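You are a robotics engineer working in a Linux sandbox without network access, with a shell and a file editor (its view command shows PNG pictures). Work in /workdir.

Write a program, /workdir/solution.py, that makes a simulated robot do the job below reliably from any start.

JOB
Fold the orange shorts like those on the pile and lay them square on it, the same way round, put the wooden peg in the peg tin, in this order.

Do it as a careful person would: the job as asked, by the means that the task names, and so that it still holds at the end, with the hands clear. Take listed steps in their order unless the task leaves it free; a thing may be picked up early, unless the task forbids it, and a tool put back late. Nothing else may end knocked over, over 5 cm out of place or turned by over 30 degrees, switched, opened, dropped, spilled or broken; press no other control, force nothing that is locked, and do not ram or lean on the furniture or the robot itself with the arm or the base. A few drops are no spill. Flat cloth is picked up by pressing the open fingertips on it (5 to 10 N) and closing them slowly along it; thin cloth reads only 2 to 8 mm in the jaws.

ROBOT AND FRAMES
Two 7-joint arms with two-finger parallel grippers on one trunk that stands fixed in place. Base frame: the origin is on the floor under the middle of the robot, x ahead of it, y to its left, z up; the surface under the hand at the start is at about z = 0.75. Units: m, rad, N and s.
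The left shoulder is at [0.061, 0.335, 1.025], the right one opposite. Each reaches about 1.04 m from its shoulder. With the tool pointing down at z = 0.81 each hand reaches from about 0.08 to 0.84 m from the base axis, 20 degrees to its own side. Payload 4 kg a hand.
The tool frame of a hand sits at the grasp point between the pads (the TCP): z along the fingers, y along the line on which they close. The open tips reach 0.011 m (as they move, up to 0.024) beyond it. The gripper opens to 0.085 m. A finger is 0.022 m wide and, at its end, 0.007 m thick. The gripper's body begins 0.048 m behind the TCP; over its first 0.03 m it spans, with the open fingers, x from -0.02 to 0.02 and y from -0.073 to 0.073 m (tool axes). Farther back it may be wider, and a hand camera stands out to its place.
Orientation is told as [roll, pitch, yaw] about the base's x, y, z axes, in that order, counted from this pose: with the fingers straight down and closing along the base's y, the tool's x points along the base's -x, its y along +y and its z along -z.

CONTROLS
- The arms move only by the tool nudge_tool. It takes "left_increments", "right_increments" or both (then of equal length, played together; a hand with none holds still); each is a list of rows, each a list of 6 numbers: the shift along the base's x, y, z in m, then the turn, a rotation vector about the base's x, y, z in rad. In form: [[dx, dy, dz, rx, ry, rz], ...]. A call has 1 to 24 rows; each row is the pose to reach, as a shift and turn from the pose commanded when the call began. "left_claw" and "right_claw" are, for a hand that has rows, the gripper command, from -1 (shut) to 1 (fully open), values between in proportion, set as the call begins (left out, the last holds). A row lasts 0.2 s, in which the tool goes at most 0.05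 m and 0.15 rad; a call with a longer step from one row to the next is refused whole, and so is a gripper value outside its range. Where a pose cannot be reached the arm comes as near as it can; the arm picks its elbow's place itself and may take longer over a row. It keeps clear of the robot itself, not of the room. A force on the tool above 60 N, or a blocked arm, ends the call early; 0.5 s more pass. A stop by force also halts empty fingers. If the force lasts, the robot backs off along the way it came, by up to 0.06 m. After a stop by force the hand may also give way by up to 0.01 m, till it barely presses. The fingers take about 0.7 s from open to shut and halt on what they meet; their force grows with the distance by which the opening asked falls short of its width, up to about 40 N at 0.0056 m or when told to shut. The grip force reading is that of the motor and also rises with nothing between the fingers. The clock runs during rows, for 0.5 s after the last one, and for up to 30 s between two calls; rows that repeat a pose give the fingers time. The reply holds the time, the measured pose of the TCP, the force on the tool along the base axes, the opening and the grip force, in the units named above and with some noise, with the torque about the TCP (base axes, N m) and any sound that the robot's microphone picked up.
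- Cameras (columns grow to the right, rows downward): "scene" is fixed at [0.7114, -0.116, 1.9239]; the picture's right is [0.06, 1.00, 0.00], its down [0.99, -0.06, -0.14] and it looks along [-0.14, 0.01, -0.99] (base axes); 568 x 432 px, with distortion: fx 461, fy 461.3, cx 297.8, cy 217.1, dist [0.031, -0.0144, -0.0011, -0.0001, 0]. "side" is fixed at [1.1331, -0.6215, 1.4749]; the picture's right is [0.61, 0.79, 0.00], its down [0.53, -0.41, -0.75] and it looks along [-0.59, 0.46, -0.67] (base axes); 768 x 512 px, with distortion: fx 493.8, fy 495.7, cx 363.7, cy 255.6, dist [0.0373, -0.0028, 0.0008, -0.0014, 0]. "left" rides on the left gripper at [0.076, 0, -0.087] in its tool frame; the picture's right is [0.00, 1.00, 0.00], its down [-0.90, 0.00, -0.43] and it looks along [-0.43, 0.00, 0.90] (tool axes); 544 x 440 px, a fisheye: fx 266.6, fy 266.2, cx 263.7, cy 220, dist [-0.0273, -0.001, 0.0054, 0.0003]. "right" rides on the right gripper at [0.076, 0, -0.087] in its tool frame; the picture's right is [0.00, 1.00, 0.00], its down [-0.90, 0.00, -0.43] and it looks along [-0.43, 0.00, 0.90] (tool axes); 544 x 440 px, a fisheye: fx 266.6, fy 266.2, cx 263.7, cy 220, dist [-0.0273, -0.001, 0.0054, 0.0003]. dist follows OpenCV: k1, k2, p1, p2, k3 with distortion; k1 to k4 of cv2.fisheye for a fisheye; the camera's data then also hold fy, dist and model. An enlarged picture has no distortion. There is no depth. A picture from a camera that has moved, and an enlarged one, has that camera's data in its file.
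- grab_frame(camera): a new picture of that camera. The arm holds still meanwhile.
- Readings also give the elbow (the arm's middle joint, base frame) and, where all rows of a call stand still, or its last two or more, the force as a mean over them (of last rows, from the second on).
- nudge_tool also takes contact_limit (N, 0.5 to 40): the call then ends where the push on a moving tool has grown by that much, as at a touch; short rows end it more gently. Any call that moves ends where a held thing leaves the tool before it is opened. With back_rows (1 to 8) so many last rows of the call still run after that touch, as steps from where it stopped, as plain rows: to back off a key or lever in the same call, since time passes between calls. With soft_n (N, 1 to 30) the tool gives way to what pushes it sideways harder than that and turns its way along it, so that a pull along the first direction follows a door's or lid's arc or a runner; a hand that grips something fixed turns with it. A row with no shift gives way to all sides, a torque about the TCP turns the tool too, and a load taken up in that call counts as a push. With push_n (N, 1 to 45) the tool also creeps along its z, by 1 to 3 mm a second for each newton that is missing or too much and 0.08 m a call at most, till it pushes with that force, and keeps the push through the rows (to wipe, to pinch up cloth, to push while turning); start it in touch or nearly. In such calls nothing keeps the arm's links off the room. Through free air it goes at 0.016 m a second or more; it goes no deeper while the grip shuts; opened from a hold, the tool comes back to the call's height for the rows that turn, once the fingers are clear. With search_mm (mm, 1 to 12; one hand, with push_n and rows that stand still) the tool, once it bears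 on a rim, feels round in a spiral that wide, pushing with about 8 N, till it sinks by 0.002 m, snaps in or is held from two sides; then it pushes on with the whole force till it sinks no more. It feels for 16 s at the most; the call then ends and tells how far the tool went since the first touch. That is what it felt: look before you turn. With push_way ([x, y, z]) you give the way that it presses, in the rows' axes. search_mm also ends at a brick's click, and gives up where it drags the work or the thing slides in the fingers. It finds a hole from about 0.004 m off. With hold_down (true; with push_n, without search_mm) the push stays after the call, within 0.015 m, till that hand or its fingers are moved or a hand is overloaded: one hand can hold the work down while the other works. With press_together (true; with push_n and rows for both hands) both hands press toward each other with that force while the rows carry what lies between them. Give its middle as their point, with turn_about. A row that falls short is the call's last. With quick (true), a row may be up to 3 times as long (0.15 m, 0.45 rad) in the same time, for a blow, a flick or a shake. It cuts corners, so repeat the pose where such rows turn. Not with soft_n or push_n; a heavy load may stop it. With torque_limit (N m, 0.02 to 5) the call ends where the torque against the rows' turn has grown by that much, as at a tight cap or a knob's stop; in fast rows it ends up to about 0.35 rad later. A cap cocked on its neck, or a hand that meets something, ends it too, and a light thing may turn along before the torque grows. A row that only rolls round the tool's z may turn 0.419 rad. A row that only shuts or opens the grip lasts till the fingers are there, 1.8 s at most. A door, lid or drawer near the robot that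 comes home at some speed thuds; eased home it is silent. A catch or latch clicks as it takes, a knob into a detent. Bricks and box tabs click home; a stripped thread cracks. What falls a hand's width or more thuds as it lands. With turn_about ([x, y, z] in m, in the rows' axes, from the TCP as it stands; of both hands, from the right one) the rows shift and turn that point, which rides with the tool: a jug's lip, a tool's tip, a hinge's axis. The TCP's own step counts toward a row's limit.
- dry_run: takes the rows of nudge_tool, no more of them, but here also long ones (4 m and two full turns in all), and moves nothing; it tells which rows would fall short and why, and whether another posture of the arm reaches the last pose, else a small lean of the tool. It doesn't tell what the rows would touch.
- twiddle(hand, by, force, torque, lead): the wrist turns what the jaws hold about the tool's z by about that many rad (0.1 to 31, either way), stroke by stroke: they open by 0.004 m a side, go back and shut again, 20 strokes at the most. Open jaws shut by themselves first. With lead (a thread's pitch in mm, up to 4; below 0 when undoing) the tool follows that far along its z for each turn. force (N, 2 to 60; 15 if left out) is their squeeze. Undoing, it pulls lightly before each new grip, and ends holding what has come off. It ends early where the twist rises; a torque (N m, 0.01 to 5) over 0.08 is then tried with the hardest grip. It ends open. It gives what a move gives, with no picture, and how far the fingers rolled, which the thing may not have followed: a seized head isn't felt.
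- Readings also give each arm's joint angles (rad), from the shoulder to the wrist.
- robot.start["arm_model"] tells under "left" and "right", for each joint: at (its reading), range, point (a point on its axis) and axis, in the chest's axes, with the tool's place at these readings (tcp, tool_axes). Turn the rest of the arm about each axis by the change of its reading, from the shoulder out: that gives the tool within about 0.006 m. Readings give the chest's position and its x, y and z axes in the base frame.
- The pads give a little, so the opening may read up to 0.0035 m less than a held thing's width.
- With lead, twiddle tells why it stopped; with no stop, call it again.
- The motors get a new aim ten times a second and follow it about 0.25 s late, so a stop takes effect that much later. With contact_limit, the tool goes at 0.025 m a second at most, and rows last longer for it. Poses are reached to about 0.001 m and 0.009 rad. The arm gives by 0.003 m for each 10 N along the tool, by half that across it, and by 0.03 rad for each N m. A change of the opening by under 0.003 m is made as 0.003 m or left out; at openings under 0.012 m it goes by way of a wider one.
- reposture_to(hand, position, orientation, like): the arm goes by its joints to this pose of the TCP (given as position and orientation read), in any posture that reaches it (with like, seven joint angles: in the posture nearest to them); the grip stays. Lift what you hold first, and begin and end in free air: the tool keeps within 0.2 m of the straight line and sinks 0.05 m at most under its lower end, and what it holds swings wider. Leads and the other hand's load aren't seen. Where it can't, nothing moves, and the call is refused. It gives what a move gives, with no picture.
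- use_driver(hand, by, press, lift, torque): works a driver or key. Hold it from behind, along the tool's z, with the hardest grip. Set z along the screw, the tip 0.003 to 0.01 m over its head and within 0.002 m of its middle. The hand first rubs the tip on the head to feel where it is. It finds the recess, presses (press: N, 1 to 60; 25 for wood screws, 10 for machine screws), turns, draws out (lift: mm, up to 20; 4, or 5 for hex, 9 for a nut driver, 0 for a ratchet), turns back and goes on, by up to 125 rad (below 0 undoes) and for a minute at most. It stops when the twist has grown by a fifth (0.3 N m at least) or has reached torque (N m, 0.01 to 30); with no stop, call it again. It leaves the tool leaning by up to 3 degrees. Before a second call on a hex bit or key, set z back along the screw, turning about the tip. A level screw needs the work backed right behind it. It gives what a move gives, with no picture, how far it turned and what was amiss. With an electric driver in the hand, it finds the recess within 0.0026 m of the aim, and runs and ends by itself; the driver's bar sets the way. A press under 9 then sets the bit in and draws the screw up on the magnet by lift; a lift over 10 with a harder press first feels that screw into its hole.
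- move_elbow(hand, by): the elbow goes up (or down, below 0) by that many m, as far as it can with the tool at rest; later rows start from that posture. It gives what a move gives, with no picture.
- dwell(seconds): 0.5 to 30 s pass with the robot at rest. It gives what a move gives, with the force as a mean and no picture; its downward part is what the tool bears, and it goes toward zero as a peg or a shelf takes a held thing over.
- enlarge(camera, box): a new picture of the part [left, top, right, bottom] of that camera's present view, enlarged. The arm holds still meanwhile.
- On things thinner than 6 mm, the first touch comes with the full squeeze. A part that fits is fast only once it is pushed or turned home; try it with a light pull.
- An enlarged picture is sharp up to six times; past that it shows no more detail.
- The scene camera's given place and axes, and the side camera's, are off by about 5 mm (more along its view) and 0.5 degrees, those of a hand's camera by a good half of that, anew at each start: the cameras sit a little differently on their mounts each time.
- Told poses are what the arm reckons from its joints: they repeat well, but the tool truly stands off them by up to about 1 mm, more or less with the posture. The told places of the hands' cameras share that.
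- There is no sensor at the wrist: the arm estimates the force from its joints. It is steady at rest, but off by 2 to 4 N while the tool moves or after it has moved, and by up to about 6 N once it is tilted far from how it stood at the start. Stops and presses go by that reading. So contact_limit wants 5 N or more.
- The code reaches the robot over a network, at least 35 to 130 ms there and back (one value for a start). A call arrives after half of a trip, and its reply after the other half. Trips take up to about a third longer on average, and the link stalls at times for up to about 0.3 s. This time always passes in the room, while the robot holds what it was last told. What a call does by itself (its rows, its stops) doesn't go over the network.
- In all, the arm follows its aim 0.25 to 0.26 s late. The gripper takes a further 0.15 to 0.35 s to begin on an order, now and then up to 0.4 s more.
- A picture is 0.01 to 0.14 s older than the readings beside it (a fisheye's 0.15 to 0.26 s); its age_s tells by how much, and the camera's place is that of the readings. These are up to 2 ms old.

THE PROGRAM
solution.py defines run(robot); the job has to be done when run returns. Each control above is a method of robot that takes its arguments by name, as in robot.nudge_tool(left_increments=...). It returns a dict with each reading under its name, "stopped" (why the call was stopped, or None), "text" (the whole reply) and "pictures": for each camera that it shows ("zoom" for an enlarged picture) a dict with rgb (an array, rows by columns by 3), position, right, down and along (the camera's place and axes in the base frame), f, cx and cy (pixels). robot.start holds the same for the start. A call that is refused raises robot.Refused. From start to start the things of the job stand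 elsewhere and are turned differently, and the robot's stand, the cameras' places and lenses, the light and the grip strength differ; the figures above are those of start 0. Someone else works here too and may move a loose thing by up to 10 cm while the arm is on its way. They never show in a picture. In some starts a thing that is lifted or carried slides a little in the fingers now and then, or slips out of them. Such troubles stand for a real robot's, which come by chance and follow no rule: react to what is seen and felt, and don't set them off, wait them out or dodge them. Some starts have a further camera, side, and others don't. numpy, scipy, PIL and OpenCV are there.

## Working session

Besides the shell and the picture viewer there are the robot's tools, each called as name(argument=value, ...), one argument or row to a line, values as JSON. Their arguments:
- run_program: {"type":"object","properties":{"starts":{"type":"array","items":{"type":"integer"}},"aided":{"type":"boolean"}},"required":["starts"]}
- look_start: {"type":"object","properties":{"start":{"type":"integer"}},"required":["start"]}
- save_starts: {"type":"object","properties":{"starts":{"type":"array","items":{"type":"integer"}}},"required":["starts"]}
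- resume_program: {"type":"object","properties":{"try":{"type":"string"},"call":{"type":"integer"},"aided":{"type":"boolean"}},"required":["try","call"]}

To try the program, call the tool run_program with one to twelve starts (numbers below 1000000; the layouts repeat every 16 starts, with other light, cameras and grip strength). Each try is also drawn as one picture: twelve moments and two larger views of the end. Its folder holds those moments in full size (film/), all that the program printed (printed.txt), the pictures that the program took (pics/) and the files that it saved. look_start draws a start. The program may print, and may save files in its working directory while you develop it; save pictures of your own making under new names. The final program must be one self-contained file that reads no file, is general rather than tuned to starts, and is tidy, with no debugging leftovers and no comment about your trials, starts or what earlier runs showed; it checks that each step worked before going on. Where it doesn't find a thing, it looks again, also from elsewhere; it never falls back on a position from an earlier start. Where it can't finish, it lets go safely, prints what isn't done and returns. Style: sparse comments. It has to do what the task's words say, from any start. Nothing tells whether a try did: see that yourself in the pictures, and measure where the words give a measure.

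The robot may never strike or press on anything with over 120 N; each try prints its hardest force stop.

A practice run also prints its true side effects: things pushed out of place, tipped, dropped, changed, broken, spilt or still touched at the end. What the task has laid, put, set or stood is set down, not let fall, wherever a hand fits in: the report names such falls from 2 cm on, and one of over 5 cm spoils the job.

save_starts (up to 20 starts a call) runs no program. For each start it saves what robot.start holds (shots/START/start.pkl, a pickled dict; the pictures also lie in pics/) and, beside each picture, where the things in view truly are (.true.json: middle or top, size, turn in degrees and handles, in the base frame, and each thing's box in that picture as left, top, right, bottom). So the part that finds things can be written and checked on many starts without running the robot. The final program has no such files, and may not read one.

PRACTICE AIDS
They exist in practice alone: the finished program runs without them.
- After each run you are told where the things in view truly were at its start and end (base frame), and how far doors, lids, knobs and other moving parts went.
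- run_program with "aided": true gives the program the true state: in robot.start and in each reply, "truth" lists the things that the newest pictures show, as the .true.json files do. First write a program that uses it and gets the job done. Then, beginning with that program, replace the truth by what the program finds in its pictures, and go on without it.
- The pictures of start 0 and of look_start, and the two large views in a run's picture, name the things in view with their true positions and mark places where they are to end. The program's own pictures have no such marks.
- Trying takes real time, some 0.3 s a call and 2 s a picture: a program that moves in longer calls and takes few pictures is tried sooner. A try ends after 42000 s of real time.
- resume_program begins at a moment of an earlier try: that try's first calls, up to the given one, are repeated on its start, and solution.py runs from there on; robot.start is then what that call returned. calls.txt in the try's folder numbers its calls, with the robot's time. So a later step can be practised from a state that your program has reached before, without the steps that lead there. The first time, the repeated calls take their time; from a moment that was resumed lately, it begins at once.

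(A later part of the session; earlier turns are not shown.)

```bash
cd /workdir; ls; ls dev | head -100; wc -l dev/parts/*.py solution.py; ls tries | tail -30
```

```text
dev
pics
runs
shots
solution.py
start0
__pycache__
acts.sh
base.py
big.py
build.py
cdata.py
crop.py
dry.py
exp1.py
fake.py
fake2.py
fake3.py
kin.py
looks.py
meas.py
pairs.py
parts
parts_009
parts_012
parts_015
parts_016
parts_017
parts_024
piles.py
sheet.py
snaps.py
sol.py
solution_009.py
t1.py
t10.py
t11.py
t12.py
t13.py
t14.py
t15.py
t16.py
t17.py
t18.py
t19.py
t2.py
t20.py
t21.py
t22.py
t23.py
t24.py
t25.py
t26.py
t27.py
t28.py
t29.py
t3.py
t30.py
t31.py
t32.py
t4.py
t5.py
t6.py
t7.py
t8.py
t9.py
zo.py
   242 dev/parts/a_geom.py
   292 dev/parts/b_see.py
   134 dev/parts/c_rig.py
   612 dev/parts/d_job.py
  1280 solution.py
  2560 totalls: cannot access 'tries': No such file or directory
```

```bash
cd /workdir; cat dev/parts/d_job.py | head -520
```

```text
class Job:
    def __init__(self, robot):
        self.rig = Rig(robot)
        self.pile = self.tin = self.peg = None
        self.site = self.half_site = None
        self.pile_dist = self.twist = None
        self.moves, self.left_at, self.missed, self.slits = ["none"], [], [], []
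        self.packets = 0
        self.shots = 0  #D

    # Looking

    def look_at_cloth(self):
        rig = self.rig
        for y in 0.4 * self.site[1] + np.array([0, -0.25, 0.25]):
            poses = {h: pose((0.53, y + 0.14 * SIDE[h]), 1.26, PI, (0.27, 0)) for h in HANDS}
            rig.go(poses, gaps=dict.fromkeys(HANDS, 0.085))
            if self.unwind():
                rig.go(poses)
            wide = [rig.zoom(h) for h in HANDS]
            views = [p.flat() for p in wide]
            if area_of(agreed(views, is_orange)) > 0.01:
                break
        self.follow_tin(wide[0])
        rough = Cloth(views)
        pictures = [rig.zoom(h, rough.rim[::5], 0.04) for h in HANDS]
        cloth = Cloth([self.top_view(p) for p in pictures], grow(rough.mask, 20))
        if self.pile_moved([p.flat(z=PILE_TOP) for p in wide], 0.02):
            log("PILE MOVED")  #D
            with suppress(Trouble):
                self.find_pile()
                self.choose_sites()
        self.shots += 1  #D
        t = self.rig.truth  #D
        log("LOOK %d area %.3f" % (self.shots, cloth.area), t and ([np.round(c, 3).tolist() for c in t["own_corners"]], t["neck"], t["lies_open"], t["top_z"]))  #D
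        pickle.dump(dict(mask=np.packbits(cloth.mask), truth=t, pics=[vars(p) for p in pictures], site=self.site, pile=self.pile, tin=self.tin, peg=self.peg, moves=self.moves, left_at=self.left_at, half_site=self.half_site, off=rig.camera_off), open("look%02d.pkl" % self.shots, "wb"))  #D
        return cloth

    def top_view(self, picture):
        """The picture laid on the table and the pile, but for the strip that the pile hides."""
        on_pile = self.pile_dist < 0
        rgb, valid = picture.flat(z=np.where(on_pile, PILE_TOP + 0.008, TABLE + 0.003))
        passing = GRID + (picture.p[:2] - GRID) * (PILE_TOP + 0.018 - TABLE) / (picture.p[2] - TABLE)
        return rgb, valid & (on_pile | (sample(self.pile_dist, passing) > 0))

    def viewpoints(self, h, near, height):
        """Takes the hand to places to look from: first over the thing's last place, then over the table at large."""
        spots = [] if near is None else [(np.asarray(near)[:2], height)]
        spots += [(np.array([x, y * SIDE[h]]), 0.55) for x, y in ((0.47, 0.35), (0.72, 0.35), (0.6, 0.0), (0.42, 0.5))]
        for spot, z in spots:
            self.rig.go({h: over(spot, z), OTHER[h]: parked(OTHER[h])}, gaps=dict.fromkeys(HANDS, 0.085))
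            yield spot

    def find_pile(self):
        self.unwind()
        for _ in self.viewpoints("right", None if self.pile is None else place(self.pile, FOLDED).mean(0), 0.5):
            green = solid(agreed([self.rig.zoom("right").flat(z=PILE_TOP)], is_green) & (GRID[..., 0] > 0.22))
            if not 0.03 < area_of(green) < 0.1:
                continue
            found, misfit = fit_shape(green, FOLDED)
            log("PILE", found.round(3), round(misfit, 2))  #D
            if misfit < 0.3:
                self.pile = found
                self.pile_dist = distance(paint(place(found, PILE_BOX))) - 0.004
                return
        raise Trouble("the pile is not in view")

    def pile_moved(self, views, margin):
        """Whether green shows beyond the margin around the place where the pile was found."""
        return area_of(agreed(views, is_green) & (self.pile_dist > margin) & (self.pile_dist < margin + 0.025)) > 0.001

    def find_tin(self):
        for spot in self.viewpoints("left", self.tin, 0.35):
            found = tin_in(self.rig.zoom("left"))
            if found is not None:
                picture = self.rig.zoom("left", found[:2], 0.09)
                found = tin_in(picture, patch(found, 0.09, 0.001))
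            if found is not None:
                log("TIN", found.round(3))  #D
                self.tin = found
                return picture
        raise Trouble("the tin is not in view")

    def find_peg(self):
        for spot in self.viewpoints("left", self.peg, 0.4):
            close = self.peg is not None and norm(spot - self.peg[:2]) < 1e-6
            spots = [spot] if close else [spot + [0.05, dy] for dy in (-0.1, 0.1)]
            found = [f for p in spots for f in peg_shapes(self.rig.zoom("left", p, 0.18), p, 0.18)]
            if found:
                self.peg = np.hstack(max(found, key=lambda f: f[0])[1:])
                log("PEG", self.peg.round(3), [round(f[0]) for f in found])  #D
                return
        raise Trouble("the peg is not in view")

    def follow_tin(self, picture):
        found = tin_in(picture)
        if found is not None and (self.tin is None or norm(found[:2] - self.tin[:2]) > 0.03):
            log("TIN MOVED", found.round(3))  #D
            self.tin = found
            self.choose_sites()

    def survey(self):
        self.park()
        self.find_pile()
        for find in (self.find_peg, self.find_tin):
            with suppress(Trouble):
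                find()
        marks = dict(left=(0.5, 0.3) if self.peg is None else self.peg[:2], right=place(self.pile, [0.22, -0.1]))
        self.rig.align_cameras({h: np.array([np.clip(p[0], 0.5, 0.62), p[1]]) for h, p in marks.items()})
        self.choose_sites()

    def crowding(self, poses, shape, weights):
        """How badly the shape, at each of the poses, crowds the pile, the tin and the peg."""
        area = paint(shape + [0.5, 0])
        inner = GRID[::10, ::10][area[::10, ::10]] - [0.5, 0]
        pts = placed(poses, np.vstack([along(shape, 0.03, closed=True), inner]))
        cost = weights[0] * lacking(sample(self.pile_dist, pts).min(1), 0.025)
        for thing, outline, margin, weight in ((self.tin, TIN, 0.04, weights[1]), (self.peg, PEG, 0.025, weights[2])):
            if thing is not None:
                cost += weight * lacking(sample(distance(paint(place(thing, outline))), pts).min(1), margin)
        return cost + 8 * lacking(pts[..., 0].min(1), 0.31) + 8 * lacking(0.94, pts[..., 0].max(1))

    def choose_sites(self):
        """Where to spread the shorts, waistband near, and where to lay them halved, waistband to the left."""
        def grid(xs, ys, angles):
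            return np.array([(x, y, a) for x in np.arange(*xs, 0.015) for y in np.arange(*ys, 0.015)
                             for a in np.radians(np.arange(*angles, 5))])

        def reach(poses, p, h):
            return np.linalg.norm(placed(poses, np.array([p]))[:, 0] - SHOULDER[h][:2], axis=1)

        poses = grid((0.31, 0.48), (-0.15, 0.2), (-20, 11))
        far = reach(poses, (0.43, 0), "right")
        cost = self.crowding(poses, WHOLE, (0.5, 6, 0.1)) + 0.01 * poses[:, 2] ** 2
        cost += 0.1 * lacking(0.74, far) + 5 * lacking(0.85, far)
        self.site = poses[np.argmin(cost)]
        log("SITE", self.site.round(3), "cost %.5f" % cost.min())  #D
        poses = grid((0.42, 0.86), (0.05, 0.55), (-140, -84))
        far = reach(poses, (0.272, 0.25), "right")
        cost = self.crowding(poses, HALF, (2, 6, 1)) + 0.002 * (poses[:, 2] + 2.1) ** 2
        cost += 0.3 * lacking(0.7, far) + 2 * lacking(0.8, far) + 2 * lacking(0.95, reach(poses, (0.02, 0.38), "left"))
        xs = placed(poses, np.array([[0.4, 0.4], [0.44, 0.05]]))[..., 0]
        cost += 2 * lacking(0.96, xs[:, 0]) + 0.05 * lacking(xs[:, 1], 0.42)
        self.half_site = poses[np.argmin(cost)]
        log("SITE2", self.half_site.round(3), "cost %.5f" % cost.min())  #D

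    # Taking and leaving cloth

    def park(self):
        for h in HANDS:
            self.rig.repose(h, parked(h))

    def unwind(self):
        """Brings an arm whose shoulder has wound itself round back to its usual posture."""
        wound = [h for h in HANDS if np.abs(self.rig.last[h + "_joint angles"])[[0, 2]].max() > 1.5]
        for h in wound:
            self.rig.repose(h, parked(h))
        return wound

    def floor(self, p):
        """The height that the fingertips must stay above to open at p."""
        by_tin = self.tin is not None and norm(p[:2] - self.tin[:2]) < 0.085
        return PILE_TOP - 0.008 if by_tin or sample(self.pile_dist, p[None, :2])[0] < 0.035 else TABLE

    def grip_on(self, h, tip, cloth, closing=None, end=None, gap=0.045):
        """The best (cost, pose) to pinch at a tip, the fingers closing about along closing; end is (place, turn) ahead."""
        want = heading(tip.inward) if closing is None else heading(closing) - PI / 2
        middle = natural_yaw(h, tip.p)
        options = []
        for yaw in middle + wrap(want + np.radians(np.arange(0, 360, 15)) - middle):
            cost = (0.2 if closing is None else 0.6) * abs(wrap(2 * (yaw - want))) / 2 + 0.08 * abs(yaw - middle)
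            if end is not None:
                cost += 0.8 * max(abs(yaw + end[1] - natural_yaw(h, end[0])) - 2.0, 0)
            if abs(yaw - middle) < 2.2:
                options.append((cost, yaw))
        spots = patch(tip.p, 0.07, 0.002).reshape(-1, 2)
        spots = spots[np.argsort(np.linalg.norm(spots - tip.p, axis=1))]
        for p in self.missed:
            spots = spots[np.linalg.norm(spots - p, axis=1) > 0.02]
        best = None
        for cost, yaw in sorted(options):
            if best and cost >= best[0]:
                break
            fingers = np.outer([1, -1], way(yaw + PI / 2)) * (gap / 2 + 0.003)
            on_cloth = sample(cloth.dist, spots[:, None] + fingers).max(1) < -0.007
            swept = np.linspace(*(fingers * (1 + 0.02 / gap)), 5)
            beside = sample(self.pile_dist, spots[:, None] + np.vstack([swept + d * way(yaw) for d in (-0.011, 0.011)]))
            level = (beside.max(1) < -0.015) | (beside.min(1) > 0.006)
            if not (on_cloth & level).any():
                continue
            k = np.argmax(on_cloth & level)
            q = least_lean(h, spots[k], PILE_TOP if beside[k].max() < 0 else TABLE, yaw, gap)
            if q is not None:
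                cost += norm(q[4:]) + 10 * max(norm(spots[k] - tip.p) - 0.04, 0)
                best = (cost, q) if best is None or cost < best[0] else best
        return best

    def pair(self, left, right, cloth, closing=None, gap=0.045):
        turn = -wrap(heading(left.p - right.p) - PI / 2)
        grips = {h: self.grip_on(h, t, cloth, closing, ((0.6, 0.2 * SIDE[h]), turn), gap) for h, t in zip(HANDS, (left, right))}
        if None in grips.values() or abs(turn) > 1.9:
            return None
        grips = {h: g[1] for h, g in grips.items()}
        log("PAIR gap %.3f" % arm_gap(grips), left.p.round(2), right.p.round(2), *[g.round(3) for g in grips.values()])  #D
        return grips if arm_gap(grips) > 0.15 else None

    def press(self, grips, gaps, force=6):
        """Sets the fingertips on the cloth, feeling for it over the last stretch."""
        rig = self.rig
        ways = {h: [parked(h)] * 3 for h in HANDS}
        for h, q in grips.items():
            start = rig.place(h)
            ways[h] = [pose(start + 0.6 * (q[:3] - start), max(start[2] - 0.2, 0.98), q[3], q[4:]),
                       raised(q, 0.1), raised(q, 0.045)]
        rig.go(ways, gaps=gaps)
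        rig.go({h: raised(q, -0.001) for h, q in grips.items()}, contact_limit=6)
        rig.play({h: [rig.pose(h)] for h in grips}, push_n=force)

    def pinch(self, grips, gaps, force=6):
        """Presses the open fingertips on the cloth and shuts them."""
        rig = self.rig
        self.missed += [q[:2] for q in grips.values()]
        self.press(grips, gaps, force)
        rig.stay(dict.fromkeys(grips, 0.0), rows=2, push_n=force)
        log("HELD", *["%.1f" % (1000 * rig.width(h)) for h in grips])  #D
        self.check_held(grips)
        if len(grips) == 2:
            self.twist = {h: grips[h][3] - self.bar()[3] for h in HANDS}

    def check_held(self, hands, least=0.001):
        if any(self.rig.width(h) < least for h in hands):
            raise Trouble("the cloth is not in the fingers")

    def release(self, hands, brush=None):
        """Opens the hands and draws them back; with brush they first stroke the fold down that way."""
        rig = self.rig
        self.left_at = [rig.place(h)[:2] for h in hands]
        rig.stay(dict.fromkeys(hands, 0.04))
        ways = {}
        for h in hands:
            q = rig.pose(h) if brush is None else shifted(rig.pose(h), brush)
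            back = np.r_[-frame(q)[:, 2] if brush is None else UP, 0, 0, 0]
            ways[h] = [q, q + 0.03 * back, raised(q, 0.06) + 0.05 * back]
        rig.go(ways, speed=0.03)

    def let_go(self):
        """Lays whatever the hands still hold on the free part of the table, opens them and draws them back."""
        rig = self.rig
        holding = [h for h in HANDS if 0.001 < rig.width(h) < 0.02 and rig.place(h)[2] > 0.88]
        for attempt in range(3):
            try:
                if attempt == 0 and len(holding) == 1:
                    h = OTHER[holding[0]]
                    rig.go({h: [raised(rig.pose(h), 0.03), parked(h)]}, gaps={h: 0.04})
                    self.lay_strip(holding[0])
                elif attempt < 2 and holding:
                    rig.go({h: pose((0.74, self.site[1] + 0.12 * SIDE[h]), 0.85, rig.pose(h)[3]) for h in HANDS})
                    self.release(HANDS)
                    self.left_at = []
                else:
                    rig.stay(dict.fromkeys(HANDS, 0.04))
                holding = []
                rig.go({h: raised(rig.pose(h), max(1.0 - rig.place(h)[2], 0)) for h in HANDS})
                return self.park()
            except Trouble:
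                continue

    def bar(self):
        """The line between the hands: middle, direction, length."""
        left, right = self.rig.place("left"), self.rig.place("right")
        return np.r_[(left + right) / 2, PI / 2 + wrap(heading(left - right) - PI / 2), norm(left - right)]

    def carry(self, bars, splay=0.0, **options):
        """Takes the line between the hands through the bars, the tools turning with it; a sixth figure leans them back."""
        now = np.r_[self.bar(), 0]
        ways = {h: [] for h in HANDS}
        for goal in bars:
            goal = np.r_[goal, 0][:6]
            steps = 1 + int(abs(goal[3] - now[3]) / 0.4)
            for b in np.linspace(now, goal, steps + 1)[1:]:
                for h in HANDS:
                    out = b[:2] + SIDE[h] * b[4] / 2 * way(b[3]) - SHOULDER[h][:2]
                    b[:2] -= unit(out) * max(norm(out) - np.sqrt(1.0 - (b[2] - 1.025) ** 2), 0)
                for h in HANDS:
                    p = b[:2] + SIDE[h] * b[4] / 2 * way(b[3])
                    middle = natural_yaw(h, p)
                    yaw = np.clip(b[3] + self.twist[h], middle - 2.45, middle + 2.45)
                    ways[h].append(pose(p, b[2], yaw, b[5] * way(b[3] - PI / 2) - SIDE[h] * splay * way(b[3])))
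            now = goal
        self.rig.go(ways, **options)
        self.check_held(HANDS)

    def stretch(self, most):
        """Draws the hands apart until the cloth is taut; gives their distance."""
        rig = self.rig
        line = rig.place("left") - rig.place("right")
        step = unit(line[:2]) * max(most - norm(line), 0.002) / 2
        taut = rig.go({h: shifted(rig.pose(h), SIDE[h] * step) for h in HANDS}, speed=0.02, contact_limit=5)
        self.check_held(HANDS)
        log("SPAN %.3f from %.3f" % (self.bar()[4], norm(line)), taut)  #D
        return self.bar()[4] - 0.012 * taut

    def lay(self, end, angle, span, hang, drag, inward=True, floor=TABLE, lean=0.0, height=0.04, splay=0.0):
        """Lets the cloth, which hangs by (most, least), touch down and draws it out till the held edge is at end."""
        back = way(angle - PI / 2) * (1 if inward else -1)

        def bar(d, z, lean=0.0):
            return np.r_[end + d * back, floor + z, angle, span, lean]

        most, least = hang
        first = most + drag + 0.05
        self.carry([bar(first - 0.12, most + 0.06)], splay)
        self.carry([bar(first, most + 0.04), bar(least + drag - 0.02, least - 0.03), bar(least - 0.08, least - 0.065),
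                    bar(0.05, height + 0.035, lean), bar(0, height, lean)], splay)

    # Spreading

    def lift_span(self, cloth, z, span):
        now = self.bar()
        first = now[:2] + 0.7 * (cloth.middle - now[:2])
        self.carry([[min(first[0], 0.72), 0.8 * first[1], 1.1, (now[3] + PI / 2) / 2, min(now[4], span)],
                    [0.68, self.site[1], z, PI / 2, span]])

    def lay_strip(self, h):
        """Hangs the shorts from one hand and lays them out in a strip across the far part of the table."""
        rig, s = self.rig, SIDE[h]
        pile = place(self.pile, FOLDED)
        x = float(np.clip(pile[:, 0].max() + 0.14, 0.8, 0.85))
        y = max(0.48 * s, pile[:, 1].min() + 0.03)
        top, q = np.array([0.52, y - 0.52 * s]), rig.pose(h)
        rig.go({h: [pose(q[:2] + 0.3 * (top - q[:2]), max(q[2], 1.15), q[3]), pose(top, 1.47, natural_yaw(h, top))]}, rest=2)
        self.check_held([h])
        way_down = (((x - 0.02, y - 0.58 * s), 1.3), ((x, y - 0.36 * s), 1.15), ((x, y), 0.8))
        rig.go({h: [pose(p, z, natural_yaw(h, p)) for p, z in way_down]})
        self.release([h])

    def lay_by_ends(self, grips, cloth):
        """Hangs the shorts from two far corners and lays them out toward the far edge."""
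        self.pinch(grips, dict.fromkeys(HANDS, 0.045))
        self.lift_span(cloth, 1.33, min(self.bar()[4], 0.64))
        taut = self.stretch(0.7)
        span = taut - np.interp(taut, (0.5, 0.62), (0.01, 0.075))
        drag = np.clip(0.48 - self.site[0], 0.02, 0.08)
        self.lay(np.array([0.9, self.site[1]]), PI / 2, span, (0.43, 0.41), drag, inward=False)
        self.release(HANDS)

    def lay_by_waist(self, cloth, lie):
        """Hangs the shorts from the ends of the waistband and lays them out, waistband near."""
        u, v = way(lie[2]), way(lie[2] + PI / 2)
        corners = [cloth.corner(place(lie, WAIST * [1, s]), unit(s * v - u)) for s in (1, -1)]
        grips = self.pair(*corners, cloth, u, 0.04)
        if not grips:
            return False
        self.begin("waist")
        self.pinch(grips, dict.fromkeys(HANDS, 0.04))
        span = min(self.bar()[4] + 0.02, 0.352)
        log("SPAN %.3f from %.3f" % (span, self.bar()[4]))  #D
        self.lift_span(cloth, 1.3, span)
        end = place(self.site, [0.025, 0])
        floor = max(self.floor(p) for p in place(self.site, [[0.03, 0.17], [0.03, -0.17]]))
        self.lay(end, self.site[2] + PI / 2, span, (0.455, 0.43), np.clip(0.47 - end[0], 0.03, 0.1), lean=0.2,
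                 height=floor - TABLE + 0.045)
        self.release(HANDS)
        return True

    def spread(self, cloth):
        """Takes the shorts by what hung lowest: with the corner opposite if that is far enough off, else alone."""
        opposite = {t: max(cloth.tips, key=lambda o: norm(o.p - t.p)) for t in cloth.tips}
        rank, lowest, enough = {t: t.cover for t in cloth.tips}, cloth.tips, 0.6
        if self.left_at and cloth.tips:
            line = along(self.left_at * 2, 0.03)
            depth = {t: np.linalg.norm(line - t.p, axis=1).min() for t in cloth.tips}
            rank = {t: -2 * d for t, d in depth.items()}
            lowest = [t for t in sorted(cloth.tips, key=rank.get) if depth[t] > max(0.2, max(depth.values()) - 0.08)]
            enough = 0.42 if len(self.left_at) == 2 else 0.51 if self.repeated("strip", 3) else 0.57
        if not self.repeated("ends", 3):
            for t in lowest[:3]:
                if norm(opposite[t].p - t.p) > enough and self.take_ends(cloth, t, opposite[t]):
                    return
        grips = [(rank[t], h, self.grip_on(h, t, cloth)) for t in sorted(cloth.tips, key=rank.get)[:4] for h in HANDS]
        options = [(order + 0.1 * grip[0], h, grip[1]) for order, h, grip in grips if grip]
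        _, h, q = min(options or self.inner_grips(cloth), key=lambda o: o[0])
        self.begin("strip")
        log("  at", h, q.round(2))  #D
        self.pinch({h: q}, {h: 0.045})
        self.lay_strip(h)

    def inner_grips(self, cloth):
        spots = GRID[cloth.dist < -0.03][::150]
        grips = [(h, self.grip_on(h, Tip(p, way(0), 1), cloth)) for h in HANDS
                 for p in sorted(spots, key=lambda p: norm(p - SHOULDER[h][:2]))[:4]]
        options = [(grip[0], h, grip[1]) for h, grip in grips if grip]
        if not options:
            raise Trouble("the shorts are out of reach")
        return options

    def take_ends(self, cloth, *ends):
        grips = self.pair(*sorted(ends, key=lambda t: -t.p[1]), cloth)
        if grips:
            self.begin("ends")
            self.lay_by_ends(grips, cloth)
        return bool(grips)

    # Folding

    def close_legs(self, lie, middle, width):
        """Wipes one leg toward the other, so that the open fingers can span both inseams."""
        for s in (1, -1) if middle > 0 else (-1, 1):
            q = least_lean("right", place(lie, [LEG_GRIP, middle + s * (width / 2 + 0.03)]), TABLE, lie[2] + PI, 0.02)
            if q is not None:
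                log("ACT wipe", s, round(middle, 3), round(width, 3))  #D
                self.slits.append(place(lie, [LEG_GRIP, middle - s * (width / 2 - 0.003)]))
                self.press({"right": q}, {"right": 0.02})
                shift = -s * (width - 0.006) * way(lie[2] + PI / 2)
                self.rig.go({"right": shifted(self.rig.pose("right"), shift)}, speed=0.015, push_n=6)
                self.rig.go({"right": raised(self.rig.pose("right"), 0.08)})
                return True
        return False

    def raise_ridge(self, grips, gaps):
        """Pinches deep and hard, through all the layers, and draws them up into a ridge between the hands."""
        self.pinch(grips, gaps, force=10)
        self.rig.go({h: raised(self.rig.pose(h), 0.07) for h in HANDS}, speed=0.035, rest=2)
        log("RIDGE", *["%.1f" % (1000 * self.rig.width(h)) for h in HANDS])  #D
        self.check_held(HANDS, 0.0029)

    def halve(self, cloth, lie, near):
        """Lifts the open shorts along their middle, so that the halves hang together, and lays them down so."""
        middle, width = cloth.slit(lie, near)
        log("SLIT %.3f -> %.3f width %.3f" % (near, middle, width))  #D
        if 0.03 < width < 0.135 and len(self.slits) < 2 and self.close_legs(lie, middle, width):
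            return True
        if width > 0.045:
            return False
        self.begin("halve")
        gaps = {"left": 0.075, "right": 0.085}
        waist = np.c_[np.arange(0.015, 0.07, 0.003), np.full(19, 0.004)]
        depth = np.max([sample(cloth.dist, place(lie, waist + [0, v])) for v in (-0.04, 0.04)], axis=0)
        waist = waist[np.argmax(depth <= max(-0.016, depth.min()))]
        spots = {"left": place(lie, waist), "right": place(lie, [LEG_GRIP, middle])}
        grips = roomiest(spots, dict.fromkeys(HANDS, lie[2] + PI), TABLE, gaps)
        log("  at", waist.round(3), round(middle, 3), "gap %.3f" % arm_gap(grips), *[g.round(2) for g in grips.values()])  #D
        self.raise_ridge(grips, gaps)
        self.lay_half(waist[0])
        return True

    def lay_half(self, waist):
        """Lays down the halved shorts, which the left hand holds that far from the waistband's edge."""
        now, site = self.bar(), self.half_site
        ends = place(site, [[waist, 0.025], [LEG_GRIP, 0.055]])
        span = norm(ends[0] - ends[1])
        self.carry([np.r_[now[:2], 0.95, now[3], span], np.r_[now[:2], 1.1, now[3], span], np.r_[0.66, now[1], 1.12, 2.2, span]])
        self.lay(ends.mean(0), heading(ends[0] - ends[1]), span, (0.25, 0.168), 0.07, lean=0.6)
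        self.release(HANDS, -0.055 * way(site[2] + PI / 2))
        self.left_at = self.left_at[:1]

    def ridge_grips(self, lie, gaps):
        """Poses to pinch the halved shorts at both ends of the cross fold, as far apart as the arms allow."""
        turn = wrap(self.pile[2] + PI - lie[2])
        spots, yaws = {}, {}
        for h, end in zip(HANDS, place(self.pile, RIDGE_LAID)):
            spots[h] = place(lie, RIDGE[h])
            yaws[h] = min((lie[2] + PI / 2 + k * PI for k in range(-2, 4)),
                          key=lambda a: max(abs(a - natural_yaw(h, spots[h])), abs(a + turn - natural_yaw(h, end))))
        return roomiest(spots, yaws, TABLE + 0.004, gaps)

    def lay_on_pile(self, lie):
        """Lifts the halved shorts by the line of the cross fold and lays them on the pile, waistband on top."""
        self.begin("pile")
        self.find_pile()
        gaps = dict.fromkeys(HANDS, 0.07)
        self.raise_ridge(self.ridge_grips(lie, gaps), gaps)
        now, ends = self.bar(), place(self.pile, RIDGE_LAID)
        span, angle = norm(ends[0] - ends[1]), heading(ends[0] - ends[1])
        self.carry([np.r_[now[:2], 0.92, now[3], span], np.r_[now[:2], 1.1, (now[3] + angle) / 2, span]], 0.2, speed=0.035)
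        self.lay(ends.mean(0), angle, span, (0.25, 0.17), 0.06, floor=PILE_TOP, lean=0.55, height=0.048, splay=0.2)
        self.packets += 1
        self.release(HANDS, -0.05 * way(self.pile[2]))
        self.left_at = self.left_at[:1]

    def square_on_pile(self):
        """Measures the shorts on the pile from over two opposite corners, so that each edge is seen straight down."""
        corners = place(self.pile, PILE_BOX)
        views = []
        pictures = []  #D
        for corner in corners[::2]:
            self.rig.go({"right": over(corner, 0.5), "left": parked("left")}, gaps=dict.fromkeys(HANDS, 0.085))
            picture = self.rig.zoom("right", corners, 0.07, PILE_TOP)
            views.append(picture.flat(z=PILE_TOP + 0.005))
            pictures.append(picture)  #D
        mask = solid(agreed(views, is_orange) & (self.pile_dist < 0.06))
        if not mask.any():
            return False
        uv = local(self.pile, GRID[mask])
        beyond = np.array([PILE_BOX.min(0) - uv.min(0), uv.max(0) - PILE_BOX.max(0)])
        short, out = strays(mask, place(self.pile, FOLDED))
        excess = max(beyond.max() - 0.011, -beyond.min() - 0.02, np.abs(beyond.sum(0)).max() - 0.017, short - 0.02, out - 0.022)
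        self.shots += 1  #D
        log("LOOK %d pile" % self.shots, "beyond", (1000 * beyond.ravel()).round(), "short %.3f out %.3f excess %.3f" % (short, out, excess), self.pile_moved(views, 0.008), self.rig.truth)  #D
        pickle.dump(dict(mask=np.packbits(mask), truth=self.rig.truth, pics=[vars(p) for p in pictures], pile=self.pile), open("look%02d.pkl" % self.shots, "wb"))  #D
        return excess < np.interp(self.packets, (1, 2, 4), (0, 0.001, 0.005)) and not self.pile_moved(views, 0.008)

    def begin(self, move):
        log("ACT", move)  #D
        self.moves.append(move)
        self.slits = []

    def repeated(self, move, times):
        return self.moves[-times:] == [move] * times

    def advance(self, cloth):
        """Makes the next move toward the folded shorts, by how they lie."""
        if cloth.area < 0.135:
            lie, misfit = fit_shape(cloth.mask, HALF, self.half_site[2] + np.array([-0.2, 0, 0.2]))
            short, out = strays(cloth.mask, place(lie, HALF))
            log("HALF", lie.round(3), "misfit %.2f short %.3f out %.3f" % (misfit, short, out), "off", local(self.half_site, lie[:2]).round(3))  #D
            if misfit < 0.27 and short < 0.025 and out < 0.035 and not self.repeated("pile", 2):
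                return self.lay_on_pile(lie)
```

```bash
cd /workdir; sed -n 520,620p dev/parts/d_job.py; cat dev/parts/c_rig.py
```

```text
                return self.lay_on_pile(lie)
        else:
            lie, misfit = min((cloth.waist(near) for near in (self.site, np.array([0.47, self.site[1], 0]))), key=lambda f: f[1])
            rows = cloth.between_legs(lie)
            crotch = len(rows) > 0 and 0.25 <= rows[0, 0] <= 0.34
            log("WAIST", lie.round(3), "misfit %.2f" % misfit, len(rows) and (rows[0].round(3), rows[-1].round(3)))  #D
            laid = self.moves[-1] == "waist"
            if laid and misfit < 0.3 and cloth.area > 0.185 and (self.slits or crotch and rows[-1, 0] > 0.42):
                near = local(lie, self.slits[-1])[1] if self.slits else np.interp(LEG_GRIP, rows[:, 0], rows[:, 1])
                if self.halve(cloth, lie, near):
                    return
            waistband = misfit < (0.37 if crotch or laid else 0.15)
            if waistband and not self.repeated("waist", 3) and self.lay_by_waist(cloth, lie):
                return
        self.spread(cloth)

    def fold_shorts(self):
        for turn in range(90):
            try:
                if self.site is None:
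                    self.survey()
                if self.moves[-1] == "pile":
                    if self.square_on_pile():
                        return
                    if turn > 70:
                        break
                    if self.shots > 22:  #D
                        break  #D
                if self.shots > 32:  #D
                    break  #D
                self.advance(self.look_at_cloth())
                self.missed = []
            except Trouble as trouble:
                log("TROUBLE", trouble)  #D
                self.let_go()
        raise Trouble("they would not lie flat and square")

    # The peg

    def take_peg(self, peg):
        rig = self.rig
        middle = natural_yaw("left", peg)
        grip = touching(peg[:2], TABLE, middle + wrap(2 * (peg[2] - middle)) / 2, 0, 0.036)
        rig.go({"left": [raised(grip, 0.1), raised(grip, 0.045)]}, gaps={"left": 0.036})
        if rig.go({"left": raised(grip, 0.003)}, contact_limit=6):
            rig.go({"left": raised(rig.pose("left"), 0.003)})
        rig.stay({"left": 0.0})
        log("PEG HELD", rig.width("left"))  #D
        if not 0.007 < rig.width("left") < 0.026:
            raise Trouble("the peg is not in the fingers")
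        return grip[2]

    def set_peg(self, z):
        rig = self.rig
        middle = natural_yaw("left", self.tin)
        drop = pose(self.tin, z + 0.004, middle + wrap(2 * (self.tin[2] - middle)) / 2)
        q = rig.pose("left")
        rig.go({"left": [raised(q, z + 0.048 - q[2]), raised(drop, 0.044)]}, speed=0.03)
        if rig.width("left") < 0.007:
            raise Trouble("the peg slipped out")
        rig.go({"left": drop}, contact_limit=5)
        rig.stay({"left": 0.028})
        rig.go({"left": raised(drop, 0.08)})

    def put_peg(self):
        rig = self.rig
        for _ in range(8):
            try:
                peg, inside = peg_in(self.find_tin(), self.tin)
                log("IN TIN", peg, inside)  #D
                if inside:
                    return
                if peg is None:
                    self.find_peg()
                self.set_peg(self.take_peg(self.peg if peg is None else peg))
            except Trouble as trouble:
                log("TROUBLE", trouble)  #D
                if 0.007 < rig.width("left") < 0.026:
                    rig.go({"left": raised(rig.pose("left"), TABLE + 0.02 - rig.place("left")[2])}, contact_limit=5)
                rig.stay({"left": 0.03})
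                rig.go({"left": raised(rig.pose("left"), max(0.95 - rig.place("left")[2], 0))})
        raise Trouble("it would not go in")


def run(robot):
    job = Job(robot)
    steps = ((job.fold_shorts, "the shorts are not folded on the pile"), (job.put_peg, "the peg is not in the tin"))
    for step, lack in steps:
        try:
            step()
        except Trouble as trouble:
            print(f"Not done: {lack}: {trouble}.")
            job.let_go()


class Rig:
    """The arms, grippers and hand cameras."""

    def __init__(self, robot):
        self.robot = robot
        self.last = robot.start
        self.camera_off = {h: np.zeros(2) for h in HANDS}
        self.truth = None  #D

    def call(self, control, **args):
        try:
            return getattr(self.robot, control)(**args)
        except self.robot.Refused as refusal:
            raise Trouble(str(refusal)) from None

    def place(self, h):
        return np.array(self.last[h + "_position"], float)

    def axes(self, h):
        return Rotation.from_euler("xyz", self.last[h + "_orientation"]).as_matrix() @ DOWN

    def pose(self, h):
        p, r = self.place(h), self.axes(h)
        lean = unit(r[:2, 2]) * np.arccos(np.clip(-r[2, 2], -1, 1))
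        upright = rotv([-lean[1], lean[0], 0]) @ r @ DOWN
        middle = natural_yaw(h, p)
        return np.r_[p, middle + wrap(heading(upright[:, 0]) - middle), lean]

    def width(self, h):
        return self.last[h + "_gripper_width"]

    def rows(self, h, path):
        p0, r0 = self.place(h), self.axes(h)
        p, r, rows = p0, r0, []
        for q in path:
            shift, turn = q[:3] - p, turn_between(r, frame(q))
            p = p + shift * min(1.0, 0.049 / max(norm(shift), 1e-9))
            r = rotv(turn * min(1.0, 0.147 / max(norm(turn), 1e-9))) @ r
            rows.append([float(v) for v in np.r_[p - p0, turn_between(r0, r)]])
        return rows

    def play(self, paths, gaps=None, **options):
        """Runs the paths, a pose a row; gaps are the openings to set as they begin."""
        count = len(next(iter(paths.values())))
        calls = -(-count // 24)
        for k in range(calls):
            part = {h: path[k * count // calls:(k + 1) * count // calls] for h, path in paths.items()}
            args = {h + "_increments": self.rows(h, path) for h, path in part.items()}
            if gaps and k == 0:
                args.update({h + "_claw": float(np.clip(g / 0.0425 - 1, -1, 1)) for h, g in gaps.items()})
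            t0 = time.time()  #D
            self.last = self.call("nudge_tool", **args, **options)
            self.note("n%d %s" % (len(part[next(iter(part))]), "".join(o[0] for o in options)), t0)  #D
            if self.last["stopped"]:
                if "contact_limit" in options and "left the tool" not in self.last["stopped"]:
                    return True
                raise Trouble(self.last["stopped"])
            if not options and any(norm(self.place(h) - path[-1][:3]) > 0.03 for h, path in part.items()):
                raise Trouble("a hand fell short")
        return False

    def go(self, goals, speed=0.045, gaps=None, rest=0, **options):
        """Moves through the poses, leaning the tools where reach asks for it. True if a touch ended it."""
        ways = {h: np.atleast_2d(g) for h, g in goals.items()}
        paths = {h: [] for h in ways}
        start = {h: self.pose(h) for h in HANDS}
        now = {h: start[h] for h in ways}
        for k in range(len(next(iter(ways.values())))):
            n = 1 + int(max(max(norm(w[k, :3] - now[h][:3]) / 0.1, abs(w[k, 3] - now[h][3]) / 0.5) for h, w in ways.items()))
            knots = [{h: now[h] + t * (w[k] - now[h]) for h, w in ways.items()} for t in np.arange(1, n + 1) / n]
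            knots = [now] + [{h: ease(h, q) for h, q in poses.items()} if options else apart(poses) for poses in knots]
            if min(arm_gap({**start, **poses}) for poses in knots[1:]) < min(0.1, arm_gap(start) - 0.01):
                raise Trouble("the arms would meet")
            log("  gap %.3f" % min(arm_gap({**start, **poses}) for poses in knots[1:])) if min(arm_gap({**start, **poses}) for poses in knots[1:]) < 0.16 else None  #D
            knots = {h: np.array([poses[h] for poses in knots]) for h in ways}
            effort = np.max([[max(norm(b[:3] - a[:3]) / speed, norm(turn_between(frame(a), frame(b))) / 0.135, 1e-3)
                              for a, b in zip(q, q[1:])] for q in knots.values()], axis=0)
            marks = np.r_[0, np.cumsum(effort)]
            steps = np.linspace(0, marks[-1], int(np.ceil(marks[-1] - 0.05)) + 1 + (marks[-1] <= 0.05))[1:]
            for h, q in knots.items():
                paths[h] += list(np.stack([np.interp(steps, marks, c) for c in q.T], 1))
                now[h] = q[-1]
        return self.play({h: path + [now[h]] * rest for h, path in paths.items()}, gaps, **options)

    def stay(self, gaps, rows=1, **options):
        self.play({h: [self.pose(h)] * rows for h in gaps}, gaps, **options)

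    def repose(self, h, q):
        t0 = time.time()  #D
        self.last = self.call(
            "reposture_to", hand=h, position=[float(v) for v in q[:3]], like=[float(v) for v in posture(h, q)[1]],
            orientation=[float(v) for v in Rotation.from_matrix(frame(q) @ DOWN).as_euler("xyz")])
        self.note("repose", t0)  #D

    def zoom(self, h, pts=None, margin=0.03, z=TABLE):
        """An enlarged picture of the points on the table, or of all that the hand's camera has ahead of it."""
        lens = self.robot.start["pictures"][h]
        rays = np.array([[-0.675, -0.75], [0.675, 0.225]])
        if pts is not None:
            pts = np.atleast_2d(pts)[:, :2]
            pts = np.vstack([pts + margin * way(a) for a in np.arange(8) * PI / 4])
            v = ((np.c_[pts, np.full(len(pts), z)] - self.place(h)) @ self.axes(h) - CAMERA) @ CAMERA_AXES.T
            off = np.linalg.norm(v[:, :2], axis=1, keepdims=True) + 1e-9
            angle = np.arctan2(off, v[:, 2:])
            rays = v[:, :2] / off * angle * (1 - 0.027 * angle ** 2)
        uv, size = lens["f"] * rays + [lens["cx"], lens["cy"]], np.array(np.shape(lens["rgb"])[1::-1])
        low = np.clip(uv.min(0), 0, size - 44)
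        box = np.r_[low, np.clip(uv.max(0), low + 40, size - 1)]
        reply = self.call("enlarge", camera=h, box=[int(b) for b in box])
        self.truth = next((t for t in reply.get("truth") or [] if "own_corners" in t), self.truth)  #D
        picture = Picture(reply["pictures"]["zoom"])
        picture.p[:2] -= place(np.r_[0, 0, self.pose(h)[3]], self.camera_off[h])
        return picture

    def align_cameras(self, spots):
        """Views a spot with each hand turned either way: the shift between the views tells how its camera is off."""
        views, turns = {h: [] for h in spots}, {h: [] for h in spots}
        for turn in (-1.3, 1.3):
            self.go({h: over(p, 0.5, natural_yaw(h, p) + turn) for h, p in spots.items()})
            for h, p in spots.items():
                views[h].append(self.zoom(h, p, 0.21).flat(patch(p, 0.145, 0.001), TABLE + 0.01)[0])
                turns[h].append(rotv(self.pose(h)[3] * UP)[:2, :2])
        for h in spots:
            shift = shift_between(*views[h])
            cv2.imwrite("align_%s.png" % h, np.hstack(views[h])[..., ::-1])  #D
            if shift is not None:
                self.camera_off[h] += np.linalg.solve(turns[h][1] - turns[h][0], 0.001 * shift)
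        log("ALIGN", self.camera_off)  #D
#D
    def note(self, what, t0):  #D
        extra = [l[:150] for l in self.last["text"].split("\n") if l and not l.startswith(("clock", "left_", "right_", "chest")) and "joints allow" not in l and "mean force" not in l]  #D
        log("  %s %.0fs t%.1f" % (what, time.time() - t0, self.last["clock"]), *["%s %s w%.1f F%.0f q%.1f,%.1f" % (h[0], " ".join("%.3f" % v for v in self.place(h)), 1000 * self.width(h), norm(self.last[h + "_ft_force"]), *self.last[h + "_joint angles"][:2]) for h in HANDS], *extra)  #D
```

```bash
cd /workdir; cat dev/parts/a_geom.py
```

```text
"""Spread the orange shorts, fold them like those on the pile, lay them on it, and put the peg in the tin."""
import time  #D
import pickle  #D
from contextlib import suppress

import cv2
import numpy as np
from scipy.ndimage import map_coordinates
from scipy.spatial.transform import Rotation

PI = np.pi
HANDS = ("left", "right")
SIDE = {"left": 1.0, "right": -1.0}
OTHER = {"left": "right", "right": "left"}
DOWN = np.diag([-1.0, 1.0, -1.0])
UP = np.array([0.0, 0.0, 1.0])
TABLE = 0.75
UPPER, FORE, PALM = 0.4207, 0.3144, 0.3095
LIMIT = np.array([3.054, 2.199, 3.054, 2.53, 3.054, 2.042, 3.054])
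SHOULDER = {h: np.array([0.06, 0.33 * SIDE[h], 1.025]) for h in HANDS}
CAMERA = np.array([0.076, 0, -0.087])
CAMERA_AXES = np.array([[0, 1, 0], [-0.9, 0, -0.43], [-0.43, 0, 0.9]])

# The flat shorts: u runs from the waistband to the hems, v across; one half is waist, hip, hem, inseam, crotch.
HALF = np.array([[0, 0], [0, 0.187], [0.04, 0.188], [0.1, 0.224], [0.16, 0.25], [0.28, 0.277], [0.31, 0.292],
                 [0.46, 0.3], [0.465, 0.055], [0.275, 0]])
WHOLE = np.vstack([HALF[1:], HALF[-2:0:-1] * [1, -1]])
WAIST = HALF[1]
LEG_GRIP = 0.395
# Folded shorts: origin where the two folds meet, first axis along the lengthwise fold to the waistband.
FOLDED = np.array([[0.003, 0], [0.268, 0], [0.263, -0.188], [0.225, -0.191], [0.195, -0.21], [0.193, -0.283],
                   [0.181, -0.298], [0.03, -0.282], [-0.003, -0.265]])
PILE_TOP = TABLE + 0.032
BOX = np.array([[1, 1], [1, -1], [-1, -1], [-1, 1]])
PILE_BOX = BOX * [0.138, 0.156] + [0.132, -0.151]
# Where the hands pinch the halved shorts for the cross fold, and where they take these points on the pile.
RIDGE = {"left": np.array([0.264, 0.03]), "right": np.array([0.268, 0.238])}
RIDGE_LAID = np.array([[0.02, -0.031], [0.014, -0.242]])
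TIN, PEG = BOX * [0.05, 0.038], BOX * [0.036, 0.009]

CLIPPED = 251
RES = 0.0025
ORIGIN = np.array([0.18, -0.9])
GRID = ORIGIN + RES * np.stack(np.meshgrid(np.arange(372), np.arange(720), indexing="ij"), -1)


class Trouble(Exception):
    """A step did not go as planned."""


def log(*a):  #D
    with open("log.txt", "a") as f:  #D
        print(*a, file=f)  #D
#D
#D
def rotv(v):
    return Rotation.from_rotvec(v).as_matrix()


def turn_between(a, b):
    return Rotation.from_matrix(b @ a.T).as_rotvec()


def norm(v):
    return float(np.linalg.norm(v))


def lacking(have, want):
    return np.maximum(want - have, 0) ** 2


def unit(v):
    return np.asarray(v, float) / max(norm(v), 1e-9)


def wrap(a):
    return (a + PI) % (2 * PI) - PI


def heading(v):
    return float(np.arctan2(v[1], v[0]))


def way(a):
    return np.array([np.cos(a), np.sin(a)])


def at(p, z):
    return np.array([p[0], p[1], z])


def place(pose, pts):
    """Points given in the frame pose = (x, y, angle), in the base frame."""
    c, s = way(pose[2])
    return np.asarray(pts, float) @ np.array([[c, s], [-s, c]]) + pose[:2]


def local(pose, pts):
    c, s = way(pose[2])
    return (np.asarray(pts, float) - pose[:2]) @ np.array([[c, -s], [s, c]])


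def along(line, step=0.015, closed=False):
    line = np.vstack([line, line[:1]]) if closed else np.asarray(line)
    s = np.r_[0, np.cumsum(np.linalg.norm(np.diff(line, axis=0), axis=1))]
    t = np.linspace(0, s[-1], int(s[-1] / step) + 2)
    return np.stack([np.interp(t, s, c) for c in line.T], 1)


def frame(q):
    """Axes of a tool at the pose q = (x, y, z, yaw, lean toward x, lean toward y)."""
    return rotv([q[5], -q[4], 0]) @ rotv([0, 0, q[3]]) @ DOWN


def pose(p, z, yaw=PI, lean=(0, 0)):
    return np.r_[p[0], p[1], z, yaw, lean]


def raised(q, dz):
    return q + [0, 0, dz, 0, 0, 0]


def shifted(q, xy):
    return q + np.r_[xy[:2], 0, 0, 0, 0]


def natural_yaw(hand, p):
    return PI + heading(np.asarray(p)[:2] - SHOULDER[hand][:2])


def over(p, height, yaw=PI):
    """The pose from which a hand's camera has p, height below it, in the clear part of its view."""
    return pose(np.asarray(p)[:2] + 0.067 * way(yaw), TABLE + height - 0.095, yaw, -0.1 * way(yaw))


def parked(hand):
    return pose((0.45, 0.55 * SIDE[hand]), 1.12)


def tip_length(gap):
    return float(np.sqrt(0.0572 ** 2 - (gap / 2 - 0.006) ** 2) - 0.0329)


def zyz(m):
    return (np.arctan2(m[:, 1, 2], m[:, 0, 2]), np.arccos(np.clip(m[:, 2, 2], -1, 1)),
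            np.arctan2(m[:, 2, 1], -m[:, 2, 0]))


def wrist(q):
    return q[:3] - PALM * frame(q)[:, 2]


def posture(hand, goal):
    """Room left to the joint limits, joint angles and elbow of an arm whose tool is at goal."""
    s, r = SIDE[hand], frame(goal)
    w = wrist(goal) - SHOULDER[hand]
    slack = (UPPER + FORE - 0.008 - norm(w)) * 8
    d = np.clip(norm(w), 0.12, UPPER + FORE - 0.002)
    u = unit(w)
    q4 = np.arccos((d * d - UPPER ** 2 - FORE ** 2) / (2 * UPPER * FORE))
    a = np.arccos((d * d + UPPER ** 2 - FORE ** 2) / (2 * UPPER * d))
    up = unit(np.array([-0.3, 0, 1]) - u * (u @ [-0.3, 0, 1]))
    psi = np.linspace(-1.2, 1.2, 25)
    e = np.cos(psi)[:, None] * up + np.sin(psi)[:, None] * np.cross(u, up)
    z = np.cos(a) * u + np.sin(a) * e
    y = np.cross(e, u)
    upper = np.stack([np.cross(y, z), y, z], 2)
    a1, q2, a3 = zyz(upper)
    a5, q6, a7 = zyz((upper @ rotv([0, q4, 0])).transpose(0, 2, 1) @ r @ np.diag([-1.0, -1, 1]))
    q = np.stack([-s * a1, q2, s * a3, q4 + 0 * q2, s * a5, q6, s * a7], 1)
    flip = q.copy()
    flip[:, 4], flip[:, 5], flip[:, 6] = wrap(q[:, 4] + PI), -q6, wrap(q[:, 6] + PI)
    q = np.where((np.abs(q[:, 4]) > 2.2)[:, None], flip, q)
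    room = np.minimum((LIMIT - np.abs(q)).min(1), slack)
    k = np.argmax(np.minimum(room, 0.4) - 0.1 * psi ** 2)
    return room[k], q[k], SHOULDER[hand] + UPPER * z[k]


def room_at(hand, q):
    beyond = norm(wrist(q) - SHOULDER[hand]) - UPPER - FORE
    return -0.064 - 8 * beyond if beyond > 0 else posture(hand, q)[0]


def ease(hand, q):
    """q, leant toward or away from the shoulder by as little as makes it reachable."""
    out = q[:2] - SHOULDER[hand][:2]
    leans = np.arange(0, 1.6, 0.06) if norm(wrist(q) - SHOULDER[hand]) > 0.33 else -np.arange(0, 0.9, 0.06)
    best = None
    for a in leans:
        leant = q + np.r_[0, 0, 0, 0, a * unit(out)]
        room = room_at(hand, leant)
        if room >= 0.09:
            return leant
        if best is None or room > best[0]:
            best = room, leant
    return best[1]


def arm_gap(poses):
    """Least distance between the middle lines of the two arms."""
    a, b = (along([SHOULDER[h], posture(h, q)[2], wrist(q), q[:3]], 0.03) for h, q in poses.items())
    return np.linalg.norm(a[:, None] - b, axis=2).min()


def apart(poses):
    """The poses, eased, with the tools leant by as little as keeps the two arms clear of each other."""
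    poses = {h: ease(h, q) for h, q in poses.items()}
    while len(poses) == 2 and arm_gap(poses) < 0.18:
        leant = [(h, q + np.r_[0, 0, 0, 0, 0.1 * way(a)]) for h, q in poses.items() for a in np.arange(8) * PI / 4]
        best = max(({**poses, h: q} for h, q in leant if room_at(h, q) > 0.07), key=arm_gap, default=poses)
        if arm_gap(best) < arm_gap(poses) + 0.004:
            break
        poses = best
    return poses


def touching(p, z, yaw, lean, gap):
    """The pose whose fingertips, level and gap apart, touch the height z around p."""
    reach, side = tip_length(gap), np.sign(lean)
    back = reach * np.sin(lean) - 0.005 * side * min(1.0, abs(lean) / 0.3)
    return pose(p - back * way(yaw), z + reach * np.cos(lean) + 0.011 * abs(np.sin(lean)), yaw, lean * way(yaw))


def roomiest(spots, yaws, z, gaps):
    """Poses for both hands to touch their spots, leant so that the arms are clear of each other."""
    options = []
    for h in HANDS:
        poses = [touching(spots[h], z, yaws[h], lean, gaps[h]) for lean in np.arange(-0.9, 0.91, 0.1)]
        options.append([q for q in poses if min(room_at(h, q), room_at(h, raised(q, 0.03))) > 0.09])
    pairs = [dict(left=a, right=b) for a in options[0] for b in options[1]]
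    if not pairs:
        raise Trouble("the cloth is out of reach")
    return max(pairs, key=lambda g: min(arm_gap(g), 0.2) - 0.04 * sum(norm(q[4:]) ** 2 for q in g.values()))


def least_lean(hand, p, z, yaw, gap, most=0.7):
    side = np.sign(way(yaw) @ (p - SHOULDER[hand][:2]))
    for lean in np.arange(0, most + 0.01, 0.05):
        q = touching(p, z, yaw, side * lean, gap)
        if room_at(hand, raised(q, 0.04)) > 0.09 and room_at(hand, q) > 0.09:
            return q
    return None
```

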